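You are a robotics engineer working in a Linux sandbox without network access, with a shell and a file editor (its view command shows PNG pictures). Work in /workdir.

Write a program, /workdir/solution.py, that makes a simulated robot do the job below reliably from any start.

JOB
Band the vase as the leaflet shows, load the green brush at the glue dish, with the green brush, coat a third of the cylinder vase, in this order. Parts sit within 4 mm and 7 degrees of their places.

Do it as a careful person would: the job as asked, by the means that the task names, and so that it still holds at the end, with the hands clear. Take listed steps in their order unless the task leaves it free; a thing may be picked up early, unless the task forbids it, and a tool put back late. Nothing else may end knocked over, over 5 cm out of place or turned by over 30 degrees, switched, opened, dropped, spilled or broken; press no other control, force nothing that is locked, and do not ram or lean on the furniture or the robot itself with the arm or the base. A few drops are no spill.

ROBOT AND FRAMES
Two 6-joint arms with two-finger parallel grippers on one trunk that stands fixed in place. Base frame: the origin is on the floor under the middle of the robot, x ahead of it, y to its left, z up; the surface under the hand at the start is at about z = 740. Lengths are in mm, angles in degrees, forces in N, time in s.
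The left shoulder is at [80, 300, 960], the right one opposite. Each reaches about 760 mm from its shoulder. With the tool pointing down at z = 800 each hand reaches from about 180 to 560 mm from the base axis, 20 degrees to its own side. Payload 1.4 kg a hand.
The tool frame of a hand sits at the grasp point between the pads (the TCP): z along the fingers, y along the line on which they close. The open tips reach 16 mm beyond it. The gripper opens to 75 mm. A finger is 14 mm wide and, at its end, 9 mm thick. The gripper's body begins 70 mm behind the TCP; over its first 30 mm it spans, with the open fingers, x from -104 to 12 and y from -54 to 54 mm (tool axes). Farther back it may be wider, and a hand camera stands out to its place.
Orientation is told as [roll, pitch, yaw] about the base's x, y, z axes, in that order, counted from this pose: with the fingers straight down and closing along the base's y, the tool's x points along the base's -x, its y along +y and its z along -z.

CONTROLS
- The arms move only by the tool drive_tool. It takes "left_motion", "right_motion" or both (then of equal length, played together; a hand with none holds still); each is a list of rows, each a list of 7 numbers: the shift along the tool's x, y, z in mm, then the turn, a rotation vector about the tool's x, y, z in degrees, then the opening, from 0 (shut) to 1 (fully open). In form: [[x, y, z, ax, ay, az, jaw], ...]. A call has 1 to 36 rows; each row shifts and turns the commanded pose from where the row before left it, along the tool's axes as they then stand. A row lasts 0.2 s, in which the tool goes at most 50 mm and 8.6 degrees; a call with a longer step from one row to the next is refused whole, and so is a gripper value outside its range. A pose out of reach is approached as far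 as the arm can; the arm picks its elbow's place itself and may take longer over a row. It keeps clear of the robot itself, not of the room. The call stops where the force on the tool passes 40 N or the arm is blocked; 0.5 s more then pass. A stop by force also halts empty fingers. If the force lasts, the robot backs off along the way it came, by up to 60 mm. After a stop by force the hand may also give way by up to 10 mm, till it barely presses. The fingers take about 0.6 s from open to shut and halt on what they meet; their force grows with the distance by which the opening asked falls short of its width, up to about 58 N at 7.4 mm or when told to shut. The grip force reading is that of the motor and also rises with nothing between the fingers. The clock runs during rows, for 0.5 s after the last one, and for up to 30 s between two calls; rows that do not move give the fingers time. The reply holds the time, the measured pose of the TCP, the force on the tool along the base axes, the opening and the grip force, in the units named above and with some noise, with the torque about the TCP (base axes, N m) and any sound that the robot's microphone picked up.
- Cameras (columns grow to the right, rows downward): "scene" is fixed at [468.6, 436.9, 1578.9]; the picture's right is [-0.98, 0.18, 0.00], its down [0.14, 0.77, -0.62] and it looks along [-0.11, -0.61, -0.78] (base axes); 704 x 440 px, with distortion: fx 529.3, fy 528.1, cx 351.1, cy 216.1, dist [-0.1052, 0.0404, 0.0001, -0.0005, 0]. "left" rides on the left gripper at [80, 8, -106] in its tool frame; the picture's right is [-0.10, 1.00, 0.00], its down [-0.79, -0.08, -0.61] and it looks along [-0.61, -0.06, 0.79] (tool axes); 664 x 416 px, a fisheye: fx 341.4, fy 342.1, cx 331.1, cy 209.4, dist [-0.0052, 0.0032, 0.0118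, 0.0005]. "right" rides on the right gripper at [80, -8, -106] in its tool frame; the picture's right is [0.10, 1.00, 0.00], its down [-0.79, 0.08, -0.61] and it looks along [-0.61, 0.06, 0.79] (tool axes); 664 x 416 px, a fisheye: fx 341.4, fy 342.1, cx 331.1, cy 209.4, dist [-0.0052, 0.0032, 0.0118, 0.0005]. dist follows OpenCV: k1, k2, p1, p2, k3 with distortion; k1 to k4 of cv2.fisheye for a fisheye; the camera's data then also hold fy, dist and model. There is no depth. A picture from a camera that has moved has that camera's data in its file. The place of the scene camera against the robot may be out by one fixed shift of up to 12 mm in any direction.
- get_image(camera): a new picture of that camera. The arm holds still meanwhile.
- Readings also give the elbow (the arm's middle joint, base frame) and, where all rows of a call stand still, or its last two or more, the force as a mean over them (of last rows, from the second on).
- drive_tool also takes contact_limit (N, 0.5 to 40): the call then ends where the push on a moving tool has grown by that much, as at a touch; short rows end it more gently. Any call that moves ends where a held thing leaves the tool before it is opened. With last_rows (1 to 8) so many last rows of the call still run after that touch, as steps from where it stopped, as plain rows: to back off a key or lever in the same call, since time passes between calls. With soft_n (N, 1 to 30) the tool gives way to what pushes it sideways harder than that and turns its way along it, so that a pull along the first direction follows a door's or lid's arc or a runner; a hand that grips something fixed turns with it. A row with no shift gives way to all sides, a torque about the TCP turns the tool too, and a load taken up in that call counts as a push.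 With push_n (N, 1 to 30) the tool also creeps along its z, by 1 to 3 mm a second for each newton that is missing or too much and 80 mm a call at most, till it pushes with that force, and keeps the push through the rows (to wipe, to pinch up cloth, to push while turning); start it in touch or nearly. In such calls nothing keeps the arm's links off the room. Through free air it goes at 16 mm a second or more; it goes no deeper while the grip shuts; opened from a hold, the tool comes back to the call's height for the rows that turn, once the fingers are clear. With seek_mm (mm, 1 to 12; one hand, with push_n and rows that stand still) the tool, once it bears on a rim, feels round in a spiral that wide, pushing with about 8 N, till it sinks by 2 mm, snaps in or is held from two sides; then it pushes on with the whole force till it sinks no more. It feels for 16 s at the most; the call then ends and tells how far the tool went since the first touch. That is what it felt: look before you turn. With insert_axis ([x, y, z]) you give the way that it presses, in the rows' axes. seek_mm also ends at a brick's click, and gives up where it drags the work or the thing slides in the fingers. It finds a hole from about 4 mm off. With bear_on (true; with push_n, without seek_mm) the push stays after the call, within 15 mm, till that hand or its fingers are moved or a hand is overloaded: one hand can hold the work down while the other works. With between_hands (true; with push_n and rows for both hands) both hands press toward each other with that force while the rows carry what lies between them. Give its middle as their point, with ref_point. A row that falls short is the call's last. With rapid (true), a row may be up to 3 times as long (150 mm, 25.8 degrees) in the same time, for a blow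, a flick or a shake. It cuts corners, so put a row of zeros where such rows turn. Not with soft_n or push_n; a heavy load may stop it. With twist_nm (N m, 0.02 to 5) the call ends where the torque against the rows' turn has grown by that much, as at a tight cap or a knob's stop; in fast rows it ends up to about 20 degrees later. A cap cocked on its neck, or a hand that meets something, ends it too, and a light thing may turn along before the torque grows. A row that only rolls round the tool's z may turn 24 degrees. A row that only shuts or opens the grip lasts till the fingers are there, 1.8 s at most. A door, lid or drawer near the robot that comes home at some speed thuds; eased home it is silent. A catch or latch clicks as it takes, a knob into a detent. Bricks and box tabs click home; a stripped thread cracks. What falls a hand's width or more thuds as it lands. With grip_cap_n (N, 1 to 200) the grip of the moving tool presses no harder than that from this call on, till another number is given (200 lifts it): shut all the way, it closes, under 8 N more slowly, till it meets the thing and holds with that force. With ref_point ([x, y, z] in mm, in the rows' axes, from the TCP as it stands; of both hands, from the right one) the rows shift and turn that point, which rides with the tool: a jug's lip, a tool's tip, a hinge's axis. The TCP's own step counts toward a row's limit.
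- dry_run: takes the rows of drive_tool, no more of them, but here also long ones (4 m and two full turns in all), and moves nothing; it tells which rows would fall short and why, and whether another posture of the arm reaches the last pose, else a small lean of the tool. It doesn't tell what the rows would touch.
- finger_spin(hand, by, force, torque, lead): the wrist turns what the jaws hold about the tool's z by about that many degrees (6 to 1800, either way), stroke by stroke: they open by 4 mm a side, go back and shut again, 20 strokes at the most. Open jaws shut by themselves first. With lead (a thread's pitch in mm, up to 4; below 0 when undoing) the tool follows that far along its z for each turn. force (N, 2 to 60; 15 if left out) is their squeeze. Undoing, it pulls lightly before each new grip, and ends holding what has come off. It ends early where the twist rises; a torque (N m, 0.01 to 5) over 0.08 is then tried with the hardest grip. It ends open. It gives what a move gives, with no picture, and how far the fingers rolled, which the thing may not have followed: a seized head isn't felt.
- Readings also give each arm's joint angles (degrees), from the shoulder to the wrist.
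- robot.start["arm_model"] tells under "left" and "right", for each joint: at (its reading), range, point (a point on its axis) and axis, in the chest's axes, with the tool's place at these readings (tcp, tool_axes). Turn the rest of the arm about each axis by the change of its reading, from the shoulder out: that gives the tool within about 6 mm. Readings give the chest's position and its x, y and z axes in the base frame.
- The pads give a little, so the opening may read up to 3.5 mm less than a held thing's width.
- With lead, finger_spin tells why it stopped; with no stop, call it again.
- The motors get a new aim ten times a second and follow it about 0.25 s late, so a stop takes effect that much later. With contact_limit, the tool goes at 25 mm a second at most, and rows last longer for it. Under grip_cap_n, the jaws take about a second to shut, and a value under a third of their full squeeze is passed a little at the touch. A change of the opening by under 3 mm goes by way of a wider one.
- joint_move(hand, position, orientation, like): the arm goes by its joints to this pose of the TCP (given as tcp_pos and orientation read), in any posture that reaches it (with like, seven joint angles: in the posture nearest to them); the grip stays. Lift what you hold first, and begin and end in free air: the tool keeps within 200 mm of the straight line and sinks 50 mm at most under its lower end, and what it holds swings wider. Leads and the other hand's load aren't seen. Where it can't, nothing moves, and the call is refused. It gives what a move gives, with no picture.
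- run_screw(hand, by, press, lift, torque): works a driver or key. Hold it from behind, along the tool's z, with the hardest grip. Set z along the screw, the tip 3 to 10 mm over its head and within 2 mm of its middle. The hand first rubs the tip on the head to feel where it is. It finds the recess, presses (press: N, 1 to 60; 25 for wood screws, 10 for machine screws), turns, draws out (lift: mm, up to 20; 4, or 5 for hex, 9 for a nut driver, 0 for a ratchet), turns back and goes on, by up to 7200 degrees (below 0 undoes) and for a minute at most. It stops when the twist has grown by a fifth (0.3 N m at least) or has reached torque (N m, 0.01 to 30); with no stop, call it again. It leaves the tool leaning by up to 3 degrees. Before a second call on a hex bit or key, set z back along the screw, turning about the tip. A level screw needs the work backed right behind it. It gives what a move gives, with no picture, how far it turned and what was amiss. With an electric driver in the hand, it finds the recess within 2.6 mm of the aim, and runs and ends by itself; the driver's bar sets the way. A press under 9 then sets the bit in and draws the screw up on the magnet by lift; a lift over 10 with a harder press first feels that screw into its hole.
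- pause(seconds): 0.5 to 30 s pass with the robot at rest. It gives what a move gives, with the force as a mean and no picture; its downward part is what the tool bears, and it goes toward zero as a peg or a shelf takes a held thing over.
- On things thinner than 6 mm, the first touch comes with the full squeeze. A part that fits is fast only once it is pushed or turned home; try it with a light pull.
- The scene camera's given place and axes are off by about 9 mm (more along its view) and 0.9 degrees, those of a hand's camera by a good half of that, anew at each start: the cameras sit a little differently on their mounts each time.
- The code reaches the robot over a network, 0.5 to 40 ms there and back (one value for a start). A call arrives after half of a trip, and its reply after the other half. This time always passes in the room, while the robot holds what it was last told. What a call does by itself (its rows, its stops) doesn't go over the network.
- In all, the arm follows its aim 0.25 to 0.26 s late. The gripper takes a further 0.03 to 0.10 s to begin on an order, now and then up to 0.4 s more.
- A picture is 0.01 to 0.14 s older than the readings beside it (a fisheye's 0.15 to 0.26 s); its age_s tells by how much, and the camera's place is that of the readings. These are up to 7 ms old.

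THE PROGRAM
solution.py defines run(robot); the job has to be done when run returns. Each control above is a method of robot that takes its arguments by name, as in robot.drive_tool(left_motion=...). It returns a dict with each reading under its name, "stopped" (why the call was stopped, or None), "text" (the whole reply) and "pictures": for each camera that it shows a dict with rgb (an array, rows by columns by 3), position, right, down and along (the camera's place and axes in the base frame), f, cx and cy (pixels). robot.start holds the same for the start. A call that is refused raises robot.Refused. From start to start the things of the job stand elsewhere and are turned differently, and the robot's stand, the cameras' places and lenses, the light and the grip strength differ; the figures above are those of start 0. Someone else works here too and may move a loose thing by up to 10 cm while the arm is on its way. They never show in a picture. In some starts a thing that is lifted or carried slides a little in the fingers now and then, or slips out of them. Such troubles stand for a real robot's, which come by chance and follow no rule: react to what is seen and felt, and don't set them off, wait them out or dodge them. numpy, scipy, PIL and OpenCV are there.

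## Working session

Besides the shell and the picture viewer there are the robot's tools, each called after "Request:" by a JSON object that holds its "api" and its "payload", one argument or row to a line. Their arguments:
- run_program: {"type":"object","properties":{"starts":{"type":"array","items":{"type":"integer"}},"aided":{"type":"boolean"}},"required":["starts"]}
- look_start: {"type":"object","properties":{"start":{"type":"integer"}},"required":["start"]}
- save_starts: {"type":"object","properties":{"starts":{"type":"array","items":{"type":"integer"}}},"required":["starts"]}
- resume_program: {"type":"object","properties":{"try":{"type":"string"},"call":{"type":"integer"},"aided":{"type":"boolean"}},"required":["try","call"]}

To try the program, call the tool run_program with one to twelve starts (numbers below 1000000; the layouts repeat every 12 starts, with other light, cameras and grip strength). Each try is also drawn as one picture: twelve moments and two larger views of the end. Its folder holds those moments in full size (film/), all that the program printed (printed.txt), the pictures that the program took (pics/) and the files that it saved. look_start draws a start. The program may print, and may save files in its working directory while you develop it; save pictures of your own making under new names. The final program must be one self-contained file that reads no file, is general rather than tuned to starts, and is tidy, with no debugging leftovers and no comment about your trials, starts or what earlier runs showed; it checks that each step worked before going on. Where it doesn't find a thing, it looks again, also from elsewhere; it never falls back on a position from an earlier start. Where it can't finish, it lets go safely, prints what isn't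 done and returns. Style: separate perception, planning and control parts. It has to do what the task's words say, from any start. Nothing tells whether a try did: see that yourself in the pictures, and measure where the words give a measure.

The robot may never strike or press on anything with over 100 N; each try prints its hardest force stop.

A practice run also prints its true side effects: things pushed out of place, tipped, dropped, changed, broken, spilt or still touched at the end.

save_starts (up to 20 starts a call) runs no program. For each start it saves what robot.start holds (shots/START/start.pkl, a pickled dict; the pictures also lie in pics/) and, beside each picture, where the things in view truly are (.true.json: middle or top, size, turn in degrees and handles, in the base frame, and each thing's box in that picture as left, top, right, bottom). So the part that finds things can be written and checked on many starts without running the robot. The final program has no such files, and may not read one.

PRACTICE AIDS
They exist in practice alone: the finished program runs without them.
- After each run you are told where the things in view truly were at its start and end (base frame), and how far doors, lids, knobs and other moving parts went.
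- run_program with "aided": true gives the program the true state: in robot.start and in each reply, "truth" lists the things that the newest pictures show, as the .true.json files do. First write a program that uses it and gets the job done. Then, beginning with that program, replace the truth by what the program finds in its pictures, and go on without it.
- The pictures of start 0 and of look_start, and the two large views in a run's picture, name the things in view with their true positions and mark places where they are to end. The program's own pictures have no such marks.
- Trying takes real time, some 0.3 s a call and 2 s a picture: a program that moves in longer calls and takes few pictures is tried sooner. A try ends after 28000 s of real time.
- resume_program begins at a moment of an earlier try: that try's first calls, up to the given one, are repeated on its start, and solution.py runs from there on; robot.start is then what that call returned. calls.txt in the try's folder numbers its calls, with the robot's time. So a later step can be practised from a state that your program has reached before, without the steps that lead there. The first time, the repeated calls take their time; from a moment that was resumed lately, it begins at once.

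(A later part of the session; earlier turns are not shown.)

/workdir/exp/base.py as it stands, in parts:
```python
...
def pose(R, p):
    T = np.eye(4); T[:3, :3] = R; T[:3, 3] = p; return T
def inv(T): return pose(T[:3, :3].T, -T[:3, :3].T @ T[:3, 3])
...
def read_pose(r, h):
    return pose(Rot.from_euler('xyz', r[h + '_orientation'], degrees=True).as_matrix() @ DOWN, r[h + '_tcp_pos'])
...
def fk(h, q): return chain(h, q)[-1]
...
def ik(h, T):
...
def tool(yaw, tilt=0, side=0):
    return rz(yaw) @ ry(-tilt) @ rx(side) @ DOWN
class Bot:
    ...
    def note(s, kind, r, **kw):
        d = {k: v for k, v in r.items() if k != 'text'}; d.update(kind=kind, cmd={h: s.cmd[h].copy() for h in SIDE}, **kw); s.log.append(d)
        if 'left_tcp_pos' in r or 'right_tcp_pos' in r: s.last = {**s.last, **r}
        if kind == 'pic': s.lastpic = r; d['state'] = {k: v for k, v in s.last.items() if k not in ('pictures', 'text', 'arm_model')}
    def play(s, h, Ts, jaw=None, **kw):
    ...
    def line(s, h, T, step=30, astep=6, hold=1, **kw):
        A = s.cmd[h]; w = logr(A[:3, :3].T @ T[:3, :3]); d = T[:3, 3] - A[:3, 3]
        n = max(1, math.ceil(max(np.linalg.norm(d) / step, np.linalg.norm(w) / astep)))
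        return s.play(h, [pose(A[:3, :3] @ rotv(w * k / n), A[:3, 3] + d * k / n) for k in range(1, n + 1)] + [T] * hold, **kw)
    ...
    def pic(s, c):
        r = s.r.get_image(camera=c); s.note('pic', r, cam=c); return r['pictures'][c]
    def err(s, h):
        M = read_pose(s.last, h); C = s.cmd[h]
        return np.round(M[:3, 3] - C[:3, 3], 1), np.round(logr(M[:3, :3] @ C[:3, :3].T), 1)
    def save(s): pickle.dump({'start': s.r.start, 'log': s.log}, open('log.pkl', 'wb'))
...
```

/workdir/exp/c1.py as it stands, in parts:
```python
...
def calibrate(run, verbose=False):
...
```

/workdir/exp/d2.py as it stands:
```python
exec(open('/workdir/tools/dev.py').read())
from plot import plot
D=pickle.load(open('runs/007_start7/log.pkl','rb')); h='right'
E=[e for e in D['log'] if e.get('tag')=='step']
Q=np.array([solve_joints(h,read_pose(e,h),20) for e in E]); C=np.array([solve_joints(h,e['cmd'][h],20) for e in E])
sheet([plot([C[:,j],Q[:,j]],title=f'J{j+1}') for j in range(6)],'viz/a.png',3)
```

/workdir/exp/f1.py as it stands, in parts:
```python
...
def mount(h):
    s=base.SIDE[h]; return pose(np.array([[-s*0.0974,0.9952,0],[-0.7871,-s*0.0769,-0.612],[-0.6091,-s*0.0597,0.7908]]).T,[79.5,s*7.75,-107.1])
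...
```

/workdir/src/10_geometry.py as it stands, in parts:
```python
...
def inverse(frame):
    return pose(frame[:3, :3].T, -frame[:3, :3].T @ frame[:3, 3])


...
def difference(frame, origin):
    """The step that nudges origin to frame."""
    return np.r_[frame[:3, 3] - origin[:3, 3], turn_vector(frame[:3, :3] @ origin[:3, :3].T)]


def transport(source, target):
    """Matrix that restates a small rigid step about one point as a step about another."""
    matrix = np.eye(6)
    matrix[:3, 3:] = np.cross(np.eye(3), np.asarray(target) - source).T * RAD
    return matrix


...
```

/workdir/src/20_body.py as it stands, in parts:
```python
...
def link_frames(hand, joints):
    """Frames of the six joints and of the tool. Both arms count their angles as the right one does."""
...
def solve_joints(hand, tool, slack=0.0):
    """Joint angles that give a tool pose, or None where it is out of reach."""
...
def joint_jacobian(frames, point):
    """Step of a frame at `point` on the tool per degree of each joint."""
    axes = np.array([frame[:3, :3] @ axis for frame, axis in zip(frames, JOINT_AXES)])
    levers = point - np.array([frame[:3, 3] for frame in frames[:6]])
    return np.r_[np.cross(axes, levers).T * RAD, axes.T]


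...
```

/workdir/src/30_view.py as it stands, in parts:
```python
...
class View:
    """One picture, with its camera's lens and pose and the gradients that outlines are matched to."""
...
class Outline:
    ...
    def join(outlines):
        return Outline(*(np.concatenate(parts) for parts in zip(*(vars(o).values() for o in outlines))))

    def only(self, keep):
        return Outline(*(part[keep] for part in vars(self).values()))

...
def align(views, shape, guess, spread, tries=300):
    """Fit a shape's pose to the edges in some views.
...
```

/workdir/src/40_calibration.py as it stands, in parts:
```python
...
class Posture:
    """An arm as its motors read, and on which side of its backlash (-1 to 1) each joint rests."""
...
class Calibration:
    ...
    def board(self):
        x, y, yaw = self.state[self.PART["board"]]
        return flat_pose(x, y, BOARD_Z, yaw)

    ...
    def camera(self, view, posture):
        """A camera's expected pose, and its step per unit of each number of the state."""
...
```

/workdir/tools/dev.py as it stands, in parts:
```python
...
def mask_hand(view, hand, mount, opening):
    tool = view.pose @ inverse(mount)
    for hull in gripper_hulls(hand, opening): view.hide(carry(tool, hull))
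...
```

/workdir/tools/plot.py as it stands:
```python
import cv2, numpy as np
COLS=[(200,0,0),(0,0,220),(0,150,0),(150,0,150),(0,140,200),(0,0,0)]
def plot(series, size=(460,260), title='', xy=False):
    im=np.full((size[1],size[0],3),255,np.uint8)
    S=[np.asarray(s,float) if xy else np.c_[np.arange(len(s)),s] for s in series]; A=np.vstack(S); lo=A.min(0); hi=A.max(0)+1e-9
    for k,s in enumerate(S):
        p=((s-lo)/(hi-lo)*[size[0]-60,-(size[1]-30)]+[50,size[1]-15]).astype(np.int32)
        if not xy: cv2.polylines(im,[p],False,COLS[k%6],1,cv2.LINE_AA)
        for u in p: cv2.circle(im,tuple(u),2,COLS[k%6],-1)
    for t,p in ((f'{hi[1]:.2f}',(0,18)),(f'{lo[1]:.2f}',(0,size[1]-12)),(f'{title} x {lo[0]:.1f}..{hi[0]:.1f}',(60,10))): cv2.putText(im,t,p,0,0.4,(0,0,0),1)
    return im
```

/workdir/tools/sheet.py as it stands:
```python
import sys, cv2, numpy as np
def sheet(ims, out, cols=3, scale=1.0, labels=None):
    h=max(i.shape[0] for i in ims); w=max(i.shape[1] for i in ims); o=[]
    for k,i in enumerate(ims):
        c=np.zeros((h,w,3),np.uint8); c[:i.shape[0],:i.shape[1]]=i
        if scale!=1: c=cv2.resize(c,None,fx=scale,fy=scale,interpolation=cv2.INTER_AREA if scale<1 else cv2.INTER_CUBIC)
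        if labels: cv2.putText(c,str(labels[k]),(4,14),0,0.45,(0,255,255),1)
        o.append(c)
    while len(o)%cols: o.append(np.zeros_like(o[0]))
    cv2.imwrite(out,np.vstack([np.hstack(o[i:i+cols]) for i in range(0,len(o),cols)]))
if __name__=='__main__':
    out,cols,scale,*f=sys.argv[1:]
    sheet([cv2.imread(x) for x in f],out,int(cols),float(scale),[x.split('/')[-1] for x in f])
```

View /workdir/viz/a.png

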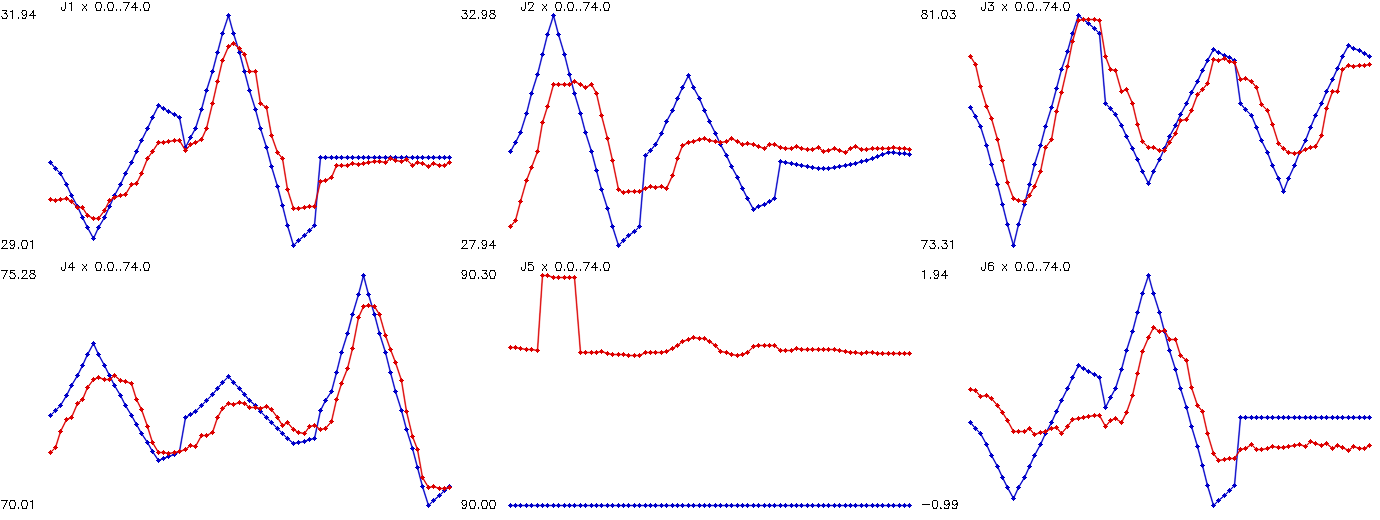

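```bash
cd /workdir && cat >> exp/d2.py <<'EOF'
for k in range(1,75): print(k,'dq',' '.join(f'{x:5.2f}' for x in Q[k]-Q[k-1]),' gap',' '.join(f'{x:5.2f}' for x in C[k]-Q[k]), ' F',E[k]['right_wrist_force'])
EOF
python exp/d2.py
```

```text
1 dq -0.01  0.12 -0.25  0.13 -0.00 -0.01  gap  0.41  1.72 -1.76  0.84 -0.21 -0.49  F [-1.3, -1.5, -0.8]
2 dq  0.02  0.41 -0.77  0.36 -0.00 -0.08  gap  0.32  1.52 -1.31  0.59 -0.21 -0.48  F [-2.0, -1.1, -1.4]
3 dq  0.01  0.47 -0.65  0.28 -0.00  0.01  gap  0.18  1.47 -1.31  0.53 -0.20 -0.62  F [-2.1, -1.5, -0.8]
4 dq -0.03  0.28 -0.43  0.04  0.00 -0.03  gap  0.07  1.61 -1.54  0.72 -0.21 -0.73  F [-1.2, -2.3, -1.6]
5 dq -0.09  0.35 -0.67  0.32 -0.00 -0.09  gap  0.02  1.69 -1.52  0.64 -0.20 -0.78  F [-1.5, -0.7, -0.2]
6 dq  0.01  0.64 -0.73  0.09  0.10 -0.09  gap -0.13  1.47 -1.46  0.79 -0.30 -0.83  F [-3.1, -1.3, -0.1]
7 dq -0.10  0.35 -0.74  0.29 -0.00 -0.10  gap -0.16  1.56 -1.40  0.74 -0.30 -0.86  F [-2.3, -0.8, -0.1]
8 dq -0.04  0.46 -0.54  0.17 -0.00 -0.14  gap -0.26  1.53 -1.55  0.82 -0.30 -0.86  F [-2.0, -0.9, -0.4]
9 dq -0.01  0.02 -0.05  0.03 -0.00 -0.01  gap -0.12  1.07 -0.81  0.53 -0.30 -0.72  F [-1.1, -0.1, 0.3]
10 dq  0.11 -0.01 -0.05 -0.04  0.00  0.01  gap -0.09  0.65 -0.09  0.34 -0.30 -0.59  F [0.2, -0.7, 0.6]
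11 dq  0.13 -0.00  0.20  0.01  0.00  0.03  gap -0.08  0.22  0.38  0.09 -0.30 -0.48  F [1.2, 0.0, 0.8]
12 dq  0.03  0.08  0.32  0.10 -0.00 -0.07  gap  0.03 -0.28  0.72 -0.24 -0.30 -0.27  F [1.8, 0.5, 0.3]
13 dq  0.03 -0.08  0.49 -0.11 -0.10  0.03  gap  0.14 -0.63  0.88 -0.35 -0.20 -0.16  F [0.6, 0.6, 0.7]
14 dq  0.01 -0.06  0.80 -0.03  0.00  0.01  gap  0.26 -0.98  0.73 -0.55 -0.20 -0.04  F [0.8, 0.7, 0.7]
15 dq  0.13  0.06  0.28 -0.04 -0.00  0.03  gap  0.27 -1.47  1.09 -0.73 -0.20  0.07  F [0.9, 0.7, 0.8]
16 dq  0.01 -0.20  0.95 -0.36 -0.00  0.01  gap  0.41 -1.68  0.77 -0.59 -0.20  0.21  F [2.5, 0.6, 0.2]
17 dq  0.13 -0.48  0.62 -0.25  0.00 -0.07  gap  0.42 -1.62  0.77 -0.55 -0.20  0.42  F [2.3, 0.1, 0.0]
18 dq  0.19 -0.50  0.89 -0.38 -0.00  0.09  gap  0.37 -1.52  0.50 -0.38 -0.20  0.47  F [2.0, 1.6, -0.5]
19 dq  0.09 -0.48  0.84 -0.36 -0.00  0.09  gap  0.43 -1.45  0.27 -0.21 -0.20  0.53  F [2.2, 0.8, -0.2]
20 dq  0.11 -0.65  0.68 -0.22  0.00  0.01  gap  0.47 -1.21  0.20 -0.19 -0.20  0.67  F [1.5, 0.6, 0.5]
21 dq  0.00 -0.05  0.06 -0.01 -0.00  0.00  gap  0.43 -1.05 -0.01 -0.14 -0.20  0.63  F [1.2, -0.1, 0.1]
22 dq  0.01  0.01  0.00 -0.02 -0.00  0.01  gap  0.38 -0.96 -0.17 -0.07 -0.20  0.58  F [1.3, 0.4, -0.6]
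23 dq  0.01  0.01 -0.02  0.01 -0.00  0.01  gap  0.33 -0.87 -0.30 -0.03 -0.20  0.53  F [1.8, -0.4, -0.4]
24 dq  0.00 -0.00 -0.02  0.02  0.00  0.00  gap  0.29 -0.77 -0.43  0.00 -0.20  0.49  F [1.1, -0.1, -0.1]
25 dq -0.13  0.06 -1.22  0.05  0.00 -0.13  gap  0.04  0.72 -1.57  0.75 -0.20  0.24  F [-1.1, -0.4, -0.1]
26 dq  0.08  0.05 -0.45  0.10  0.00  0.08  gap  0.08  0.79 -1.30  0.71 -0.20  0.28  F [-1.2, -0.5, -0.7]
27 dq  0.02 -0.03 -0.04 -0.03  0.00  0.02  gap  0.18  0.94 -1.45  0.81 -0.20  0.38  F [-1.3, -1.0, -1.2]
28 dq  0.04  0.02 -0.69  0.27  0.00 -0.06  gap  0.38  1.17 -1.13  0.67 -0.20  0.68  F [-1.9, -1.3, -0.4]
29 dq  0.13 -0.04  0.06 -0.02  0.00  0.13  gap  0.50  1.46 -1.57  0.82 -0.20  0.80  F [-1.8, -1.3, -0.9]
30 dq  0.32  0.29 -0.48  0.09  0.00  0.22  gap  0.42  1.42 -1.48  0.86 -0.21  0.82  F [-1.6, -1.4, -0.7]
31 dq  0.28  0.36 -0.69  0.33  0.00  0.28  gap  0.37  1.31 -1.19  0.68 -0.21  0.77  F [-2.3, -1.2, -0.9]
32 dq  0.27  0.29 -0.59  0.20  0.01  0.27  gap  0.34  1.28 -0.99  0.61 -0.22  0.74  F [-1.9, -1.1, -0.2]
33 dq  0.17  0.06 -0.19  0.13  0.00  0.17  gap  0.40  1.47 -1.21  0.63 -0.22  0.80  F [-1.8, -1.3, -0.5]
34 dq  0.03  0.02 -0.01 -0.01  0.00  0.13  gap  0.13  1.20 -0.80  0.50 -0.22  0.43  F [-1.8, -1.0, -0.6]
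35 dq -0.05  0.06 -0.09  0.03 -0.00 -0.05  gap -0.05  0.88 -0.31  0.33 -0.22  0.25  F [-0.2, 0.6, 0.3]
36 dq -0.08  0.01  0.00 -0.02  0.00  0.02  gap -0.21  0.61  0.07  0.21 -0.22 -0.01  F [0.7, 0.0, 0.1]
37 dq -0.22 -0.05  0.25 -0.10 -0.00 -0.12  gap -0.24  0.41  0.21  0.17 -0.22 -0.14  F [1.0, 0.5, 0.1]
38 dq  0.00 -0.01  0.30  0.02 -0.01  0.00  gap -0.48  0.18  0.29  0.03 -0.21 -0.38  F [0.1, -0.1, 0.5]
39 dq -0.41 -0.02  0.44 -0.02 -0.01 -0.21  gap -0.31 -0.05  0.23 -0.08 -0.20 -0.41  F [1.3, 0.8, 1.4]
40 dq -0.05  0.02  0.05  0.03 -0.00 -0.05  gap -0.50 -0.32  0.55 -0.24 -0.20 -0.60  F [0.7, 0.7, 1.0]
41 dq -0.35  0.06  0.30 -0.06 -0.00 -0.35  gap -0.40 -0.62  0.62 -0.30 -0.20 -0.50  F [1.2, 0.8, 0.6]
42 dq -0.22 -0.07  0.55 -0.18 -0.00 -0.22  gap -0.42 -0.79  0.43 -0.24 -0.20 -0.52  F [1.0, 0.3, -0.4]
43 dq -0.08 -0.06  0.14 -0.18  0.00 -0.08  gap -0.60 -0.96  0.64 -0.18 -0.20 -0.70  F [1.9, 0.9, -0.1]
44 dq -0.38  0.02  0.21  0.07  0.00 -0.28  gap -0.46 -1.21  0.78 -0.37 -0.20 -0.66  F [1.7, 0.9, 1.2]
45 dq -0.25 -0.03  0.80 -0.17  0.01 -0.25  gap -0.46 -1.41  0.33 -0.31 -0.21 -0.66  F [1.7, 1.8, 0.3]
46 dq  0.00 -0.03 -0.02 -0.05  0.00 -0.10  gap -0.40 -1.32  0.26 -0.23 -0.21 -0.50  F [2.3, 1.2, -0.6]
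47 dq  0.01 -0.04  0.06 -0.02 -0.00  0.01  gap -0.35 -1.22  0.11 -0.18 -0.21 -0.45  F [0.7, 0.6, 0.8]
48 dq  0.01  0.08 -0.12  0.14  0.00  0.01  gap -0.30 -1.24  0.14 -0.30 -0.21 -0.40  F [0.9, 0.9, 0.4]
49 dq  0.00 -0.00 -0.02  0.02  0.00  0.00  gap -0.24 -1.18  0.07 -0.29 -0.21 -0.34  F [0.8, 1.0, -0.6]
50 dq  0.32 -0.06 -0.56 -0.07 -0.01  0.12  gap  0.31 -0.31 -0.82  0.43 -0.20  0.41  F [-0.8, -1.0, -0.2]
51 dq  0.01 -0.02  0.01  0.01 -0.00  0.01  gap  0.30 -0.30 -1.03  0.64 -0.20  0.40  F [-1.3, -1.0, -1.7]
52 dq  0.05  0.00 -0.07  0.17 -0.00  0.05  gap  0.25 -0.32 -1.16  0.68 -0.20  0.35  F [-0.7, 0.4, -0.1]
53 dq  0.14  0.04 -0.23  0.49  0.00 -0.06  gap  0.11 -0.39 -1.34  0.63 -0.21  0.41  F [-0.8, -0.7, -1.3]
54 dq  0.00 -0.02 -0.55  0.37 -0.00  0.00  gap  0.11 -0.39 -1.21  0.70 -0.20  0.41  F [-1.0, 0.6, 0.0]
55 dq  0.00 -0.03 -0.21  0.34  0.00  0.00  gap  0.10 -0.38 -1.42  0.81 -0.20  0.40  F [-0.3, -0.5, -0.5]
56 dq  0.02 -0.01 -0.46  0.47 -0.00  0.02  gap  0.08 -0.39 -1.39  0.78 -0.20  0.38  F [-0.7, 0.3, -0.5]
57 dq -0.01  0.05 -0.65  0.70  0.00 -0.01  gap  0.09 -0.46 -1.17  0.52 -0.21  0.39  F [0.5, 0.0, -0.4]
58 dq  0.01 -0.09 -0.16  0.25 -0.00  0.01  gap  0.08 -0.38 -1.45  0.73 -0.20  0.38  F [0.6, 0.1, -0.3]
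59 dq  0.01  0.01 -0.13  0.02 -0.00  0.01  gap  0.07 -0.38 -0.88  0.26 -0.20  0.37  F [0.4, -0.3, -0.8]
60 dq  0.02  0.05 -0.03 -0.02 -0.00  0.02  gap  0.06 -0.41 -0.42 -0.17 -0.20  0.36  F [1.2, 0.7, -0.1]
61 dq  0.01 -0.03  0.01 -0.18 -0.00  0.01  gap  0.05 -0.37  0.00 -0.43 -0.20  0.35  F [1.4, 0.9, -0.2]
62 dq -0.02 -0.06  0.13 -0.47 -0.00 -0.02  gap  0.07 -0.29  0.29 -0.41 -0.20  0.37  F [2.0, 0.1, -0.1]
63 dq  0.05  0.08  0.04 -0.32 -0.00  0.05  gap  0.02 -0.34  0.67 -0.53 -0.20  0.32  F [1.3, 0.6, 0.4]
64 dq -0.02  0.06  0.05 -0.31 -0.00 -0.02  gap  0.04 -0.38  1.03 -0.65 -0.20  0.34  F [0.1, 0.4, -1.4]
65 dq -0.02 -0.08  0.37 -0.40 -0.00 -0.02  gap  0.06 -0.27  1.06 -0.69 -0.20  0.36  F [2.2, 1.2, 0.6]
66 dq  0.02  0.01  0.91 -0.72  0.00  0.02  gap  0.04 -0.24  0.55 -0.41 -0.20  0.34  F [0.3, 1.0, 0.1]
67 dq -0.07  0.01  0.56 -0.57  0.00 -0.07  gap  0.11 -0.21  0.39 -0.28 -0.20  0.41  F [1.3, -0.1, 0.5]
68 dq  0.04  0.02 -0.01 -0.31 -0.00  0.04  gap  0.07 -0.18  0.79 -0.41 -0.20  0.37  F [0.7, 0.2, 0.5]
69 dq -0.02 -0.02  0.75 -0.63  0.00 -0.02  gap  0.08 -0.12  0.43 -0.21 -0.20  0.38  F [1.8, 0.9, -0.7]
70 dq -0.04  0.02  0.12 -0.23 -0.00 -0.04  gap  0.12 -0.09  0.69 -0.40 -0.20  0.42  F [1.2, 0.8, 0.6]
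71 dq  0.04  0.02 -0.02  0.01  0.00  0.04  gap  0.08 -0.12  0.62 -0.31 -0.20  0.38  F [0.6, -0.7, 0.7]
72 dq -0.02 -0.02  0.06 -0.03 -0.00 -0.02  gap  0.10 -0.11  0.47 -0.16 -0.20  0.40  F [0.8, 0.5, -0.5]
73 dq  0.00  0.00  0.00  0.00  0.00  0.00  gap  0.10 -0.12  0.38 -0.06 -0.20  0.40  F [0.3, 0.9, -0.6]
74 dq  0.04 -0.02  0.01  0.01  0.00  0.04  gap  0.06 -0.11  0.27  0.04 -0.20  0.36  F [0.5, -0.5, 0.3]
```

```bash
cd /workdir && cat > exp/e3.py <<'EOF'
def run(robot):
    b = Bot(robot); h = 'right'
    b.line(h, pose(b.cmd[h][:3, :3], b.cmd[h][:3, 3] + [-20, 0, 70]))
    A = pose(tool(30), (385, -75, 935)); b.line(h, A, hold=2)
    print(b.err(h))
    r = robot.joint_move(hand=h, position=[385, -75, 935], orientation=[0, 0, 30]); b.note('move', r, hand=h); print(r['text']); print(b.err(h))
    b.pic(h)
    q0 = ik(h, A); band = np.array([.5, 1.4, 1.2, 0.8, .9, .8])
    for j in (0, 3, 4, 1, 2):
        for s in list(np.arange(0.3, 2.2, .3)) + list(np.arange(1.8, -2.2, -.3)) + list(np.arange(-1.8, 0.1, .3)):
            q = q0.copy(); q[j] += s * band[j]
            b.play(h, [fk(h, q)] * 2); b.log[-1]['tag'] = ('sweep', j); b.pic(h)
    rng = np.random.default_rng(0)
    for j in (3, 4, 0, 1):
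        for k in range(36):
            centre = ik(h, read_pose(b.last, h))[j]; s = (1 if centre < q0[j] else -1) * rng.uniform(0.7, 2.0)
            q = q0.copy(); q[j] = centre; p = q.copy(); p[j] += s * band[j]
            b.play(h, [fk(h, p), fk(h, q)]); b.log[-1]['tag'] = ('pulse', j, s * band[j])
    b.save()
EOF
cat exp/base.py exp/e3.py > solution.py
```

```text
(no output)
```

Request:
{"api": "run_program", "payload": {
  "starts": [7],
  "aided": true
}}

```text
start 7: the program ran to its end; ended at 285 s after 428 calls; force stops 0; side effects: none; picture: runs/008_start7/film.png
truly, at the start (base frame, mm): glass pedestal middle [437.0, -150.0, 780.0], turned -127.0 degrees; cylinder vase middle [508.0, 60.0, 820.0], turned 118.0 degrees; wide rhinestone band middle [311.0, -85.0, 758.0], turned -135.0 degrees; lipped rhinestone band middle [346.0, -225.0, 753.0], turned -23.0 degrees; green brush middle [330.0, 69.0, 746.0], turned -138.0 degrees; glue dish middle [626.0, 211.0, 753.0], turned 42.0 degrees; vase leaflet middle [628.0, -203.0, 873.0], turned -135.0 degrees; vase project board middle [445.0, -14.0, 756.0], turned -135.0 degrees; teal ribbon spool middle [354.0, -714.0, 754.0], turned -135.0 degrees
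truly, at the end (base frame, mm): glass pedestal middle [437.0, -150.0, 780.0], turned -127.0 degrees; cylinder vase middle [508.0, 60.0, 820.0], turned 118.0 degrees; wide rhinestone band middle [311.0, -85.0, 758.0], turned -135.0 degrees; lipped rhinestone band middle [346.0, -225.0, 753.0], turned -23.0 degrees; green brush middle [330.0, 69.0, 746.0], turned -138.0 degrees; glue dish middle [626.0, 211.0, 753.0], turned 42.0 degrees; vase project board middle [445.0, -14.0, 756.0], turned -135.0 degrees; vase leaflet middle [628.0, -203.0, 873.0], turned -135.0 degrees
(array([-0.2,  0.3,  3.4]), array([ 0.7, -0.5, -1. ]))
time_s: 4.9
left_tcp_pos: [396.9, 304.6, 885.2]
left_orientation: [0.5, 0.1, -0.1]
left_wrist_force: [-1.2, 1.1, -0.3]
left_torque: [-0.01, -0.01, -0.02]
left_opening: 75.2
left_finger_force: 0.2
left_joint angles: [-0.5, 26.7, 0.0, 93.2, 60.1, 90.5, -0.5]
left_elbow: [198.0, 301.8, 1197.9]
right_tcp_pos: [384.7, -74.6, 938.6]
right_orientation: [0.3, -0.8, 29.0]
right_wrist_force: [-1.2, -0.7, -0.5]
right_torque: [0.03, 0.02, -0.02]
right_opening: 74.8
right_finger_force: 0.0
right_joint angles: [34.1, 38.3, 0.0, 62.7, 78.2, 89.7, 5.1]
right_elbow: [213.3, -197.8, 1169.0]
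chest position: [0.1, -0.0, 960.0]
chest axes: [[1.0, 0.0, 0.0], [0.0, 1.0, 0.0], [0.0, 0.0, 1.0]]
(array([-0.3,  0.4,  3.6]), array([ 0.7, -0.5, -1. ]))
```

```bash
cd /workdir && cat > exp/d3.py <<'EOF'
exec(open('/workdir/exp/c1.py').read().split("if __name__")[0])
from plot import plot
V,tr,C=calibrate('runs/007_start7')
D=pickle.load(open('runs/008_start7/log.pkl','rb')); h='right'; L=D['log']
s=View(D['start']['pictures'][h]); 
M=np.mean([inverse(read_pose(e['state'],h))@View(e['pictures'][h]).given for e in L if e['kind']=='pic'][:30],0); print(M)
rec=[]
for a,e in zip(L,L[1:]):
    if a.get('tag',[0])[0]=='sweep':
        v=View(e['pictures'][h]); T=v.given@np.linalg.inv(M); q=solve_joints(h,T,10); P=Posture(h,q); mask_hand(v,h,C.mount[h],75)
        v.pose=C.camera(v,P)[0]; cov=transport(v.eye,C.board[:3,3]); cov=cov@np.diag([1,1,1,.3,.3,.3])**2@cov.T*4
        m=align([v],board_shape,C.board,cov,50)
        j=a['tag'][1]; J=joint_jacobian(link_frames(h,q),C.board[:3,3]); d=-difference(m.pose,C.board)
        rec.append((j,solve_joints(h,a['cmd'][h],10),q,d,m.information,J,solve_joints(h,read_pose(a,h),10),a['right_torque'],a['right_wrist_force']))
pickle.dump(rec,open('exp/rec.pkl','wb'))
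ims=[]
for j in (0,3,4,1,2):
    R=[r for r in rec if r[0]==j]; d0=np.mean([r[3] for r in R],0)
    c=np.array([r[1][j] for r in R]); q=np.array([r[2][j] for r in R]); t=np.array([(r[5][:,j]@r[4]@(r[3]-d0))/(r[5][:,j]@r[4]@r[5][:,j]) for r in R])
    ims+=[plot([c,q,q+t],title=f'J{j+1} cmd read true'),plot([np.c_[c-q,t]],title='hidden vs gap',xy=True)]
sheet(ims,'viz/a.png',4,.85)
EOF
python exp/d3.py | tail -5
```

```text
 [  1.89   2.24   1.32  -0.3   -0.69   0.  ]] [ 445.04  -14.03 -135.07]
[[   0.1    -0.79   -0.61   80.15]
 [   1.      0.08    0.06   -7.8 ]
 [   0.     -0.61    0.79 -106.61]
 [   0.      0.      0.      1.  ]]
```

View /workdir/viz/a.png

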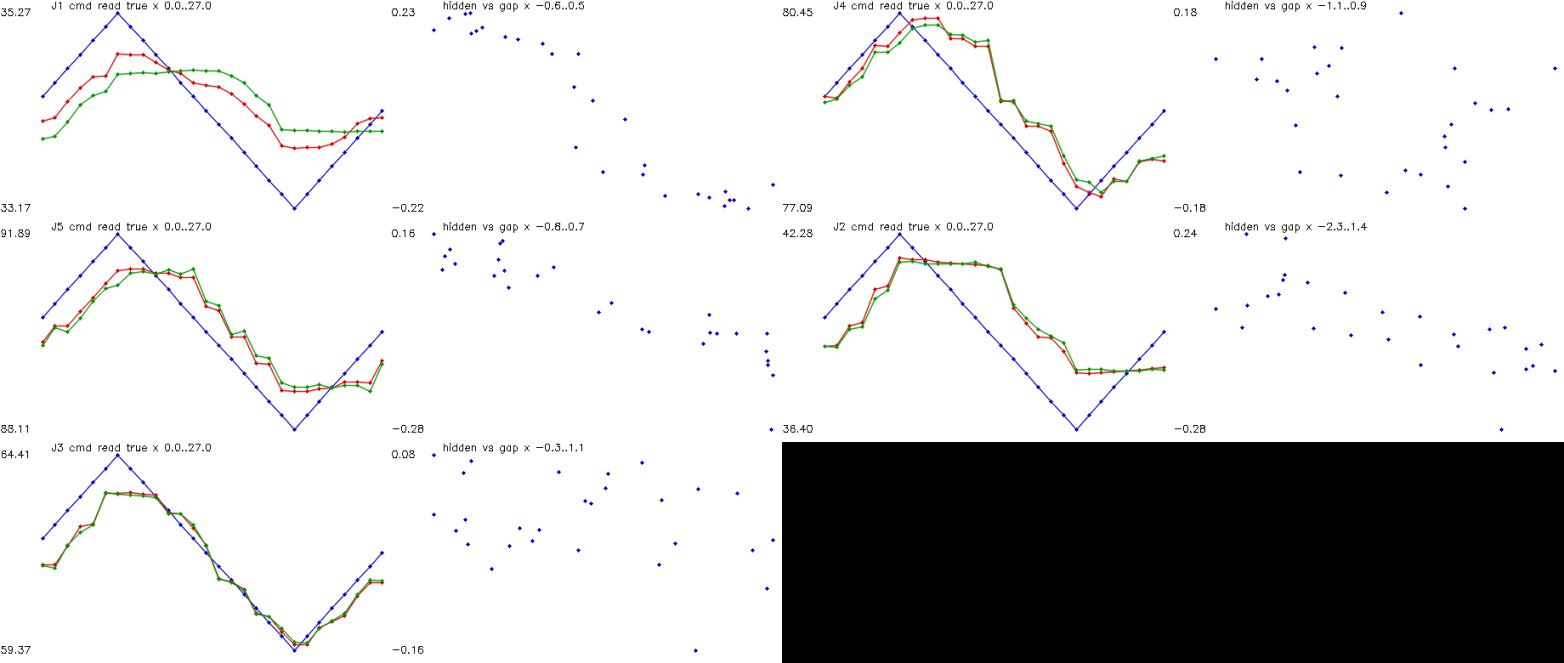

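```bash
cd /workdir && cat > exp/d4.py <<'EOF'
exec(open('/workdir/tools/dev.py').read())
from plot import plot
D=pickle.load(open('runs/008_start7/log.pkl','rb')); h='right'; L=[e for e in D['log'] if e['kind']=='move']
ims=[]
for j in (3,4,0,1):
    P=[]
    for a,e in zip(L,L[1:]):
        t=e.get('tag',[0])
        if t[0]=='pulse' and t[1]==j:
            d=solve_joints(h,read_pose(e,h),10)-solve_joints(h,read_pose(a,h),10); P.append((t[2],d[j],np.abs(np.delete(d,j)).max()))
    P=np.array(P); ims.append(plot([P[:,:2]],title=f'J{j+1} dq vs pulse',xy=True)); print(j,P[np.argsort(P[:,0])].T)
sheet(ims,'viz/a.png',4,.85)
EOF
python exp/d4.py
```

```text
3 [[-1.6  -1.51 -1.46 -1.45 -1.41 -1.31 -1.28 -1.27 -1.22 -1.13 -1.12 -1.   -0.87 -0.74 -0.7  -0.69 -0.6  -0.59 -0.59 -0.58  0.56  0.84  0.88  0.96  0.96  1.11  1.19  1.2   1.23  1.24  1.26  1.32
   1.32  1.41  1.53  1.58]
 [-0.4  -0.38  0.12 -0.09 -0.2  -0.68 -0.41 -0.31 -0.15 -0.24 -0.24 -0.07 -0.01 -0.12 -0.03 -0.51  0.02 -0.09 -0.06 -0.19  0.25  0.29 -0.14  0.27  0.34  0.25  0.12  0.27 -0.03  0.32  0.15  0.2
   0.42  0.16  0.25  0.41]
 [ 0.11  0.13  0.09  0.05  0.07  0.3   0.06  0.12  0.08  0.11  0.08  0.05  0.04  0.1   0.13  0.76  0.06  0.15  0.17  0.49  0.11  0.08  0.05  0.38  0.21  0.08  0.14  0.1   0.07  0.09  0.11  0.09
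   0.07  0.17  0.09  0.07]]
4 [[-1.73 -1.72 -1.71 -1.55 -1.36 -1.33 -1.31 -1.16 -1.1  -1.02 -0.9  -0.9  -0.86 -0.86 -0.81 -0.74 -0.7  -0.69  0.73  0.75  0.91  0.98  1.01  1.03  1.05  1.06  1.09  1.2   1.3   1.37  1.42  1.56
   1.6   1.66  1.67  1.67]
 [-0.31 -0.41 -0.39 -0.2  -0.2  -0.2  -0.12 -0.2  -0.   -0.1  -0.01 -0.   -0.01  0.    0.   -0.    0.1  -0.   -0.   -0.01  0.    0.    0.1  -0.    0.19  0.    0.09  0.09  0.11  0.12  0.21  0.2
   0.2   0.2   0.2   0.21]
 [ 0.08  0.26  0.05  0.04  0.1   0.06  0.12  0.06  0.07  0.1   0.2   0.03  0.13  0.08  0.12  0.17  0.08  0.04  0.04  0.14  0.05  0.05  0.05  0.04  0.09  0.02  0.15  0.1   0.05  0.26  0.11  0.04
   0.08  0.08  0.14  0.1 ]]
0 [[-1.   -0.99 -0.98 -0.98 -0.97 -0.97 -0.97 -0.96 -0.96 -0.95 -0.95 -0.93 -0.91 -0.88 -0.87 -0.86 -0.84 -0.83 -0.82 -0.81 -0.75 -0.7  -0.69 -0.67 -0.67 -0.66 -0.65 -0.64 -0.63 -0.62 -0.52 -0.5
  -0.45 -0.36  0.42  0.64]
 [ 0.02 -0.05 -0.03  0.05 -0.09  0.07 -0.   -0.04 -0.    0.1   0.02  0.    0.    0.03  0.07 -0.01 -0.1  -0.05 -0.   -0.03 -0.01  0.03  0.01  0.    0.06 -0.09 -0.02 -0.08 -0.02  0.03 -0.06  0.
   0.06  0.01  0.05  0.11]
 [ 0.02  0.05  0.11  0.05  0.15  0.06  0.09  0.13  0.12  0.1   0.05  0.03  0.07  0.12  0.07  0.24  0.1   0.13  0.47  0.24  0.14  0.08  0.11  0.    0.1   0.02  0.13  0.05  0.08  0.1   0.08  0.03
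   0.06  0.07  0.08  0.1 ]]
1 [[-2.74 -2.73 -2.67 -2.6  -2.52 -2.51 -2.47 -2.45 -2.12 -2.06 -2.05 -2.   -2.   -1.99 -1.99 -1.91 -1.76 -1.73 -1.65 -1.61 -1.5  -1.5  -1.45 -1.42 -1.39 -1.24 -1.21 -1.1  -1.1  -1.01  1.03  1.05
   2.1   2.29  2.31  2.36]
 [-0.03 -0.01 -0.19 -0.21 -0.06 -0.09  0.05 -0.08  0.    0.17 -0.09  0.02  0.05  0.09 -0.05  0.01 -0.05 -0.1  -0.04 -0.01  0.01  0.   -0.09  0.1   0.03 -0.06  0.07  0.13  0.06 -0.07 -0.03 -0.14
   0.08  0.2   0.12  0.74]
 [ 0.06  0.06  0.2   0.24  0.24  0.14  0.14  0.18  0.06  0.35  0.27  0.04  0.11  0.14  0.08  0.28  0.03  0.13  0.07  0.1   0.08  0.13  0.12  0.13  0.22  0.1   0.1   0.29  0.12  0.11  0.1   0.56
   0.25  0.09  0.15  0.44]]
```

```bash
cd /workdir
python - <<'EOF'
import cv2,sys
sys.path.insert(0,'/workdir/tools'); from sheet import sheet
r='/workdir/runs/007_start7/'
ims=[cv2.imread(r+f) for f in ('film/11_440s.png','pics/325_scene.png','pics/311_left.png','pics/313_left.png')]
ims=[(255*(i/255.)**0.6).astype('uint8') for i in ims]; print([i.shape for i in ims])
sheet(ims,'/workdir/viz/a.png',2,1)
EOF
```

```text
[(400, 640, 3), (440, 704, 3), (416, 664, 3), (416, 664, 3)]
```

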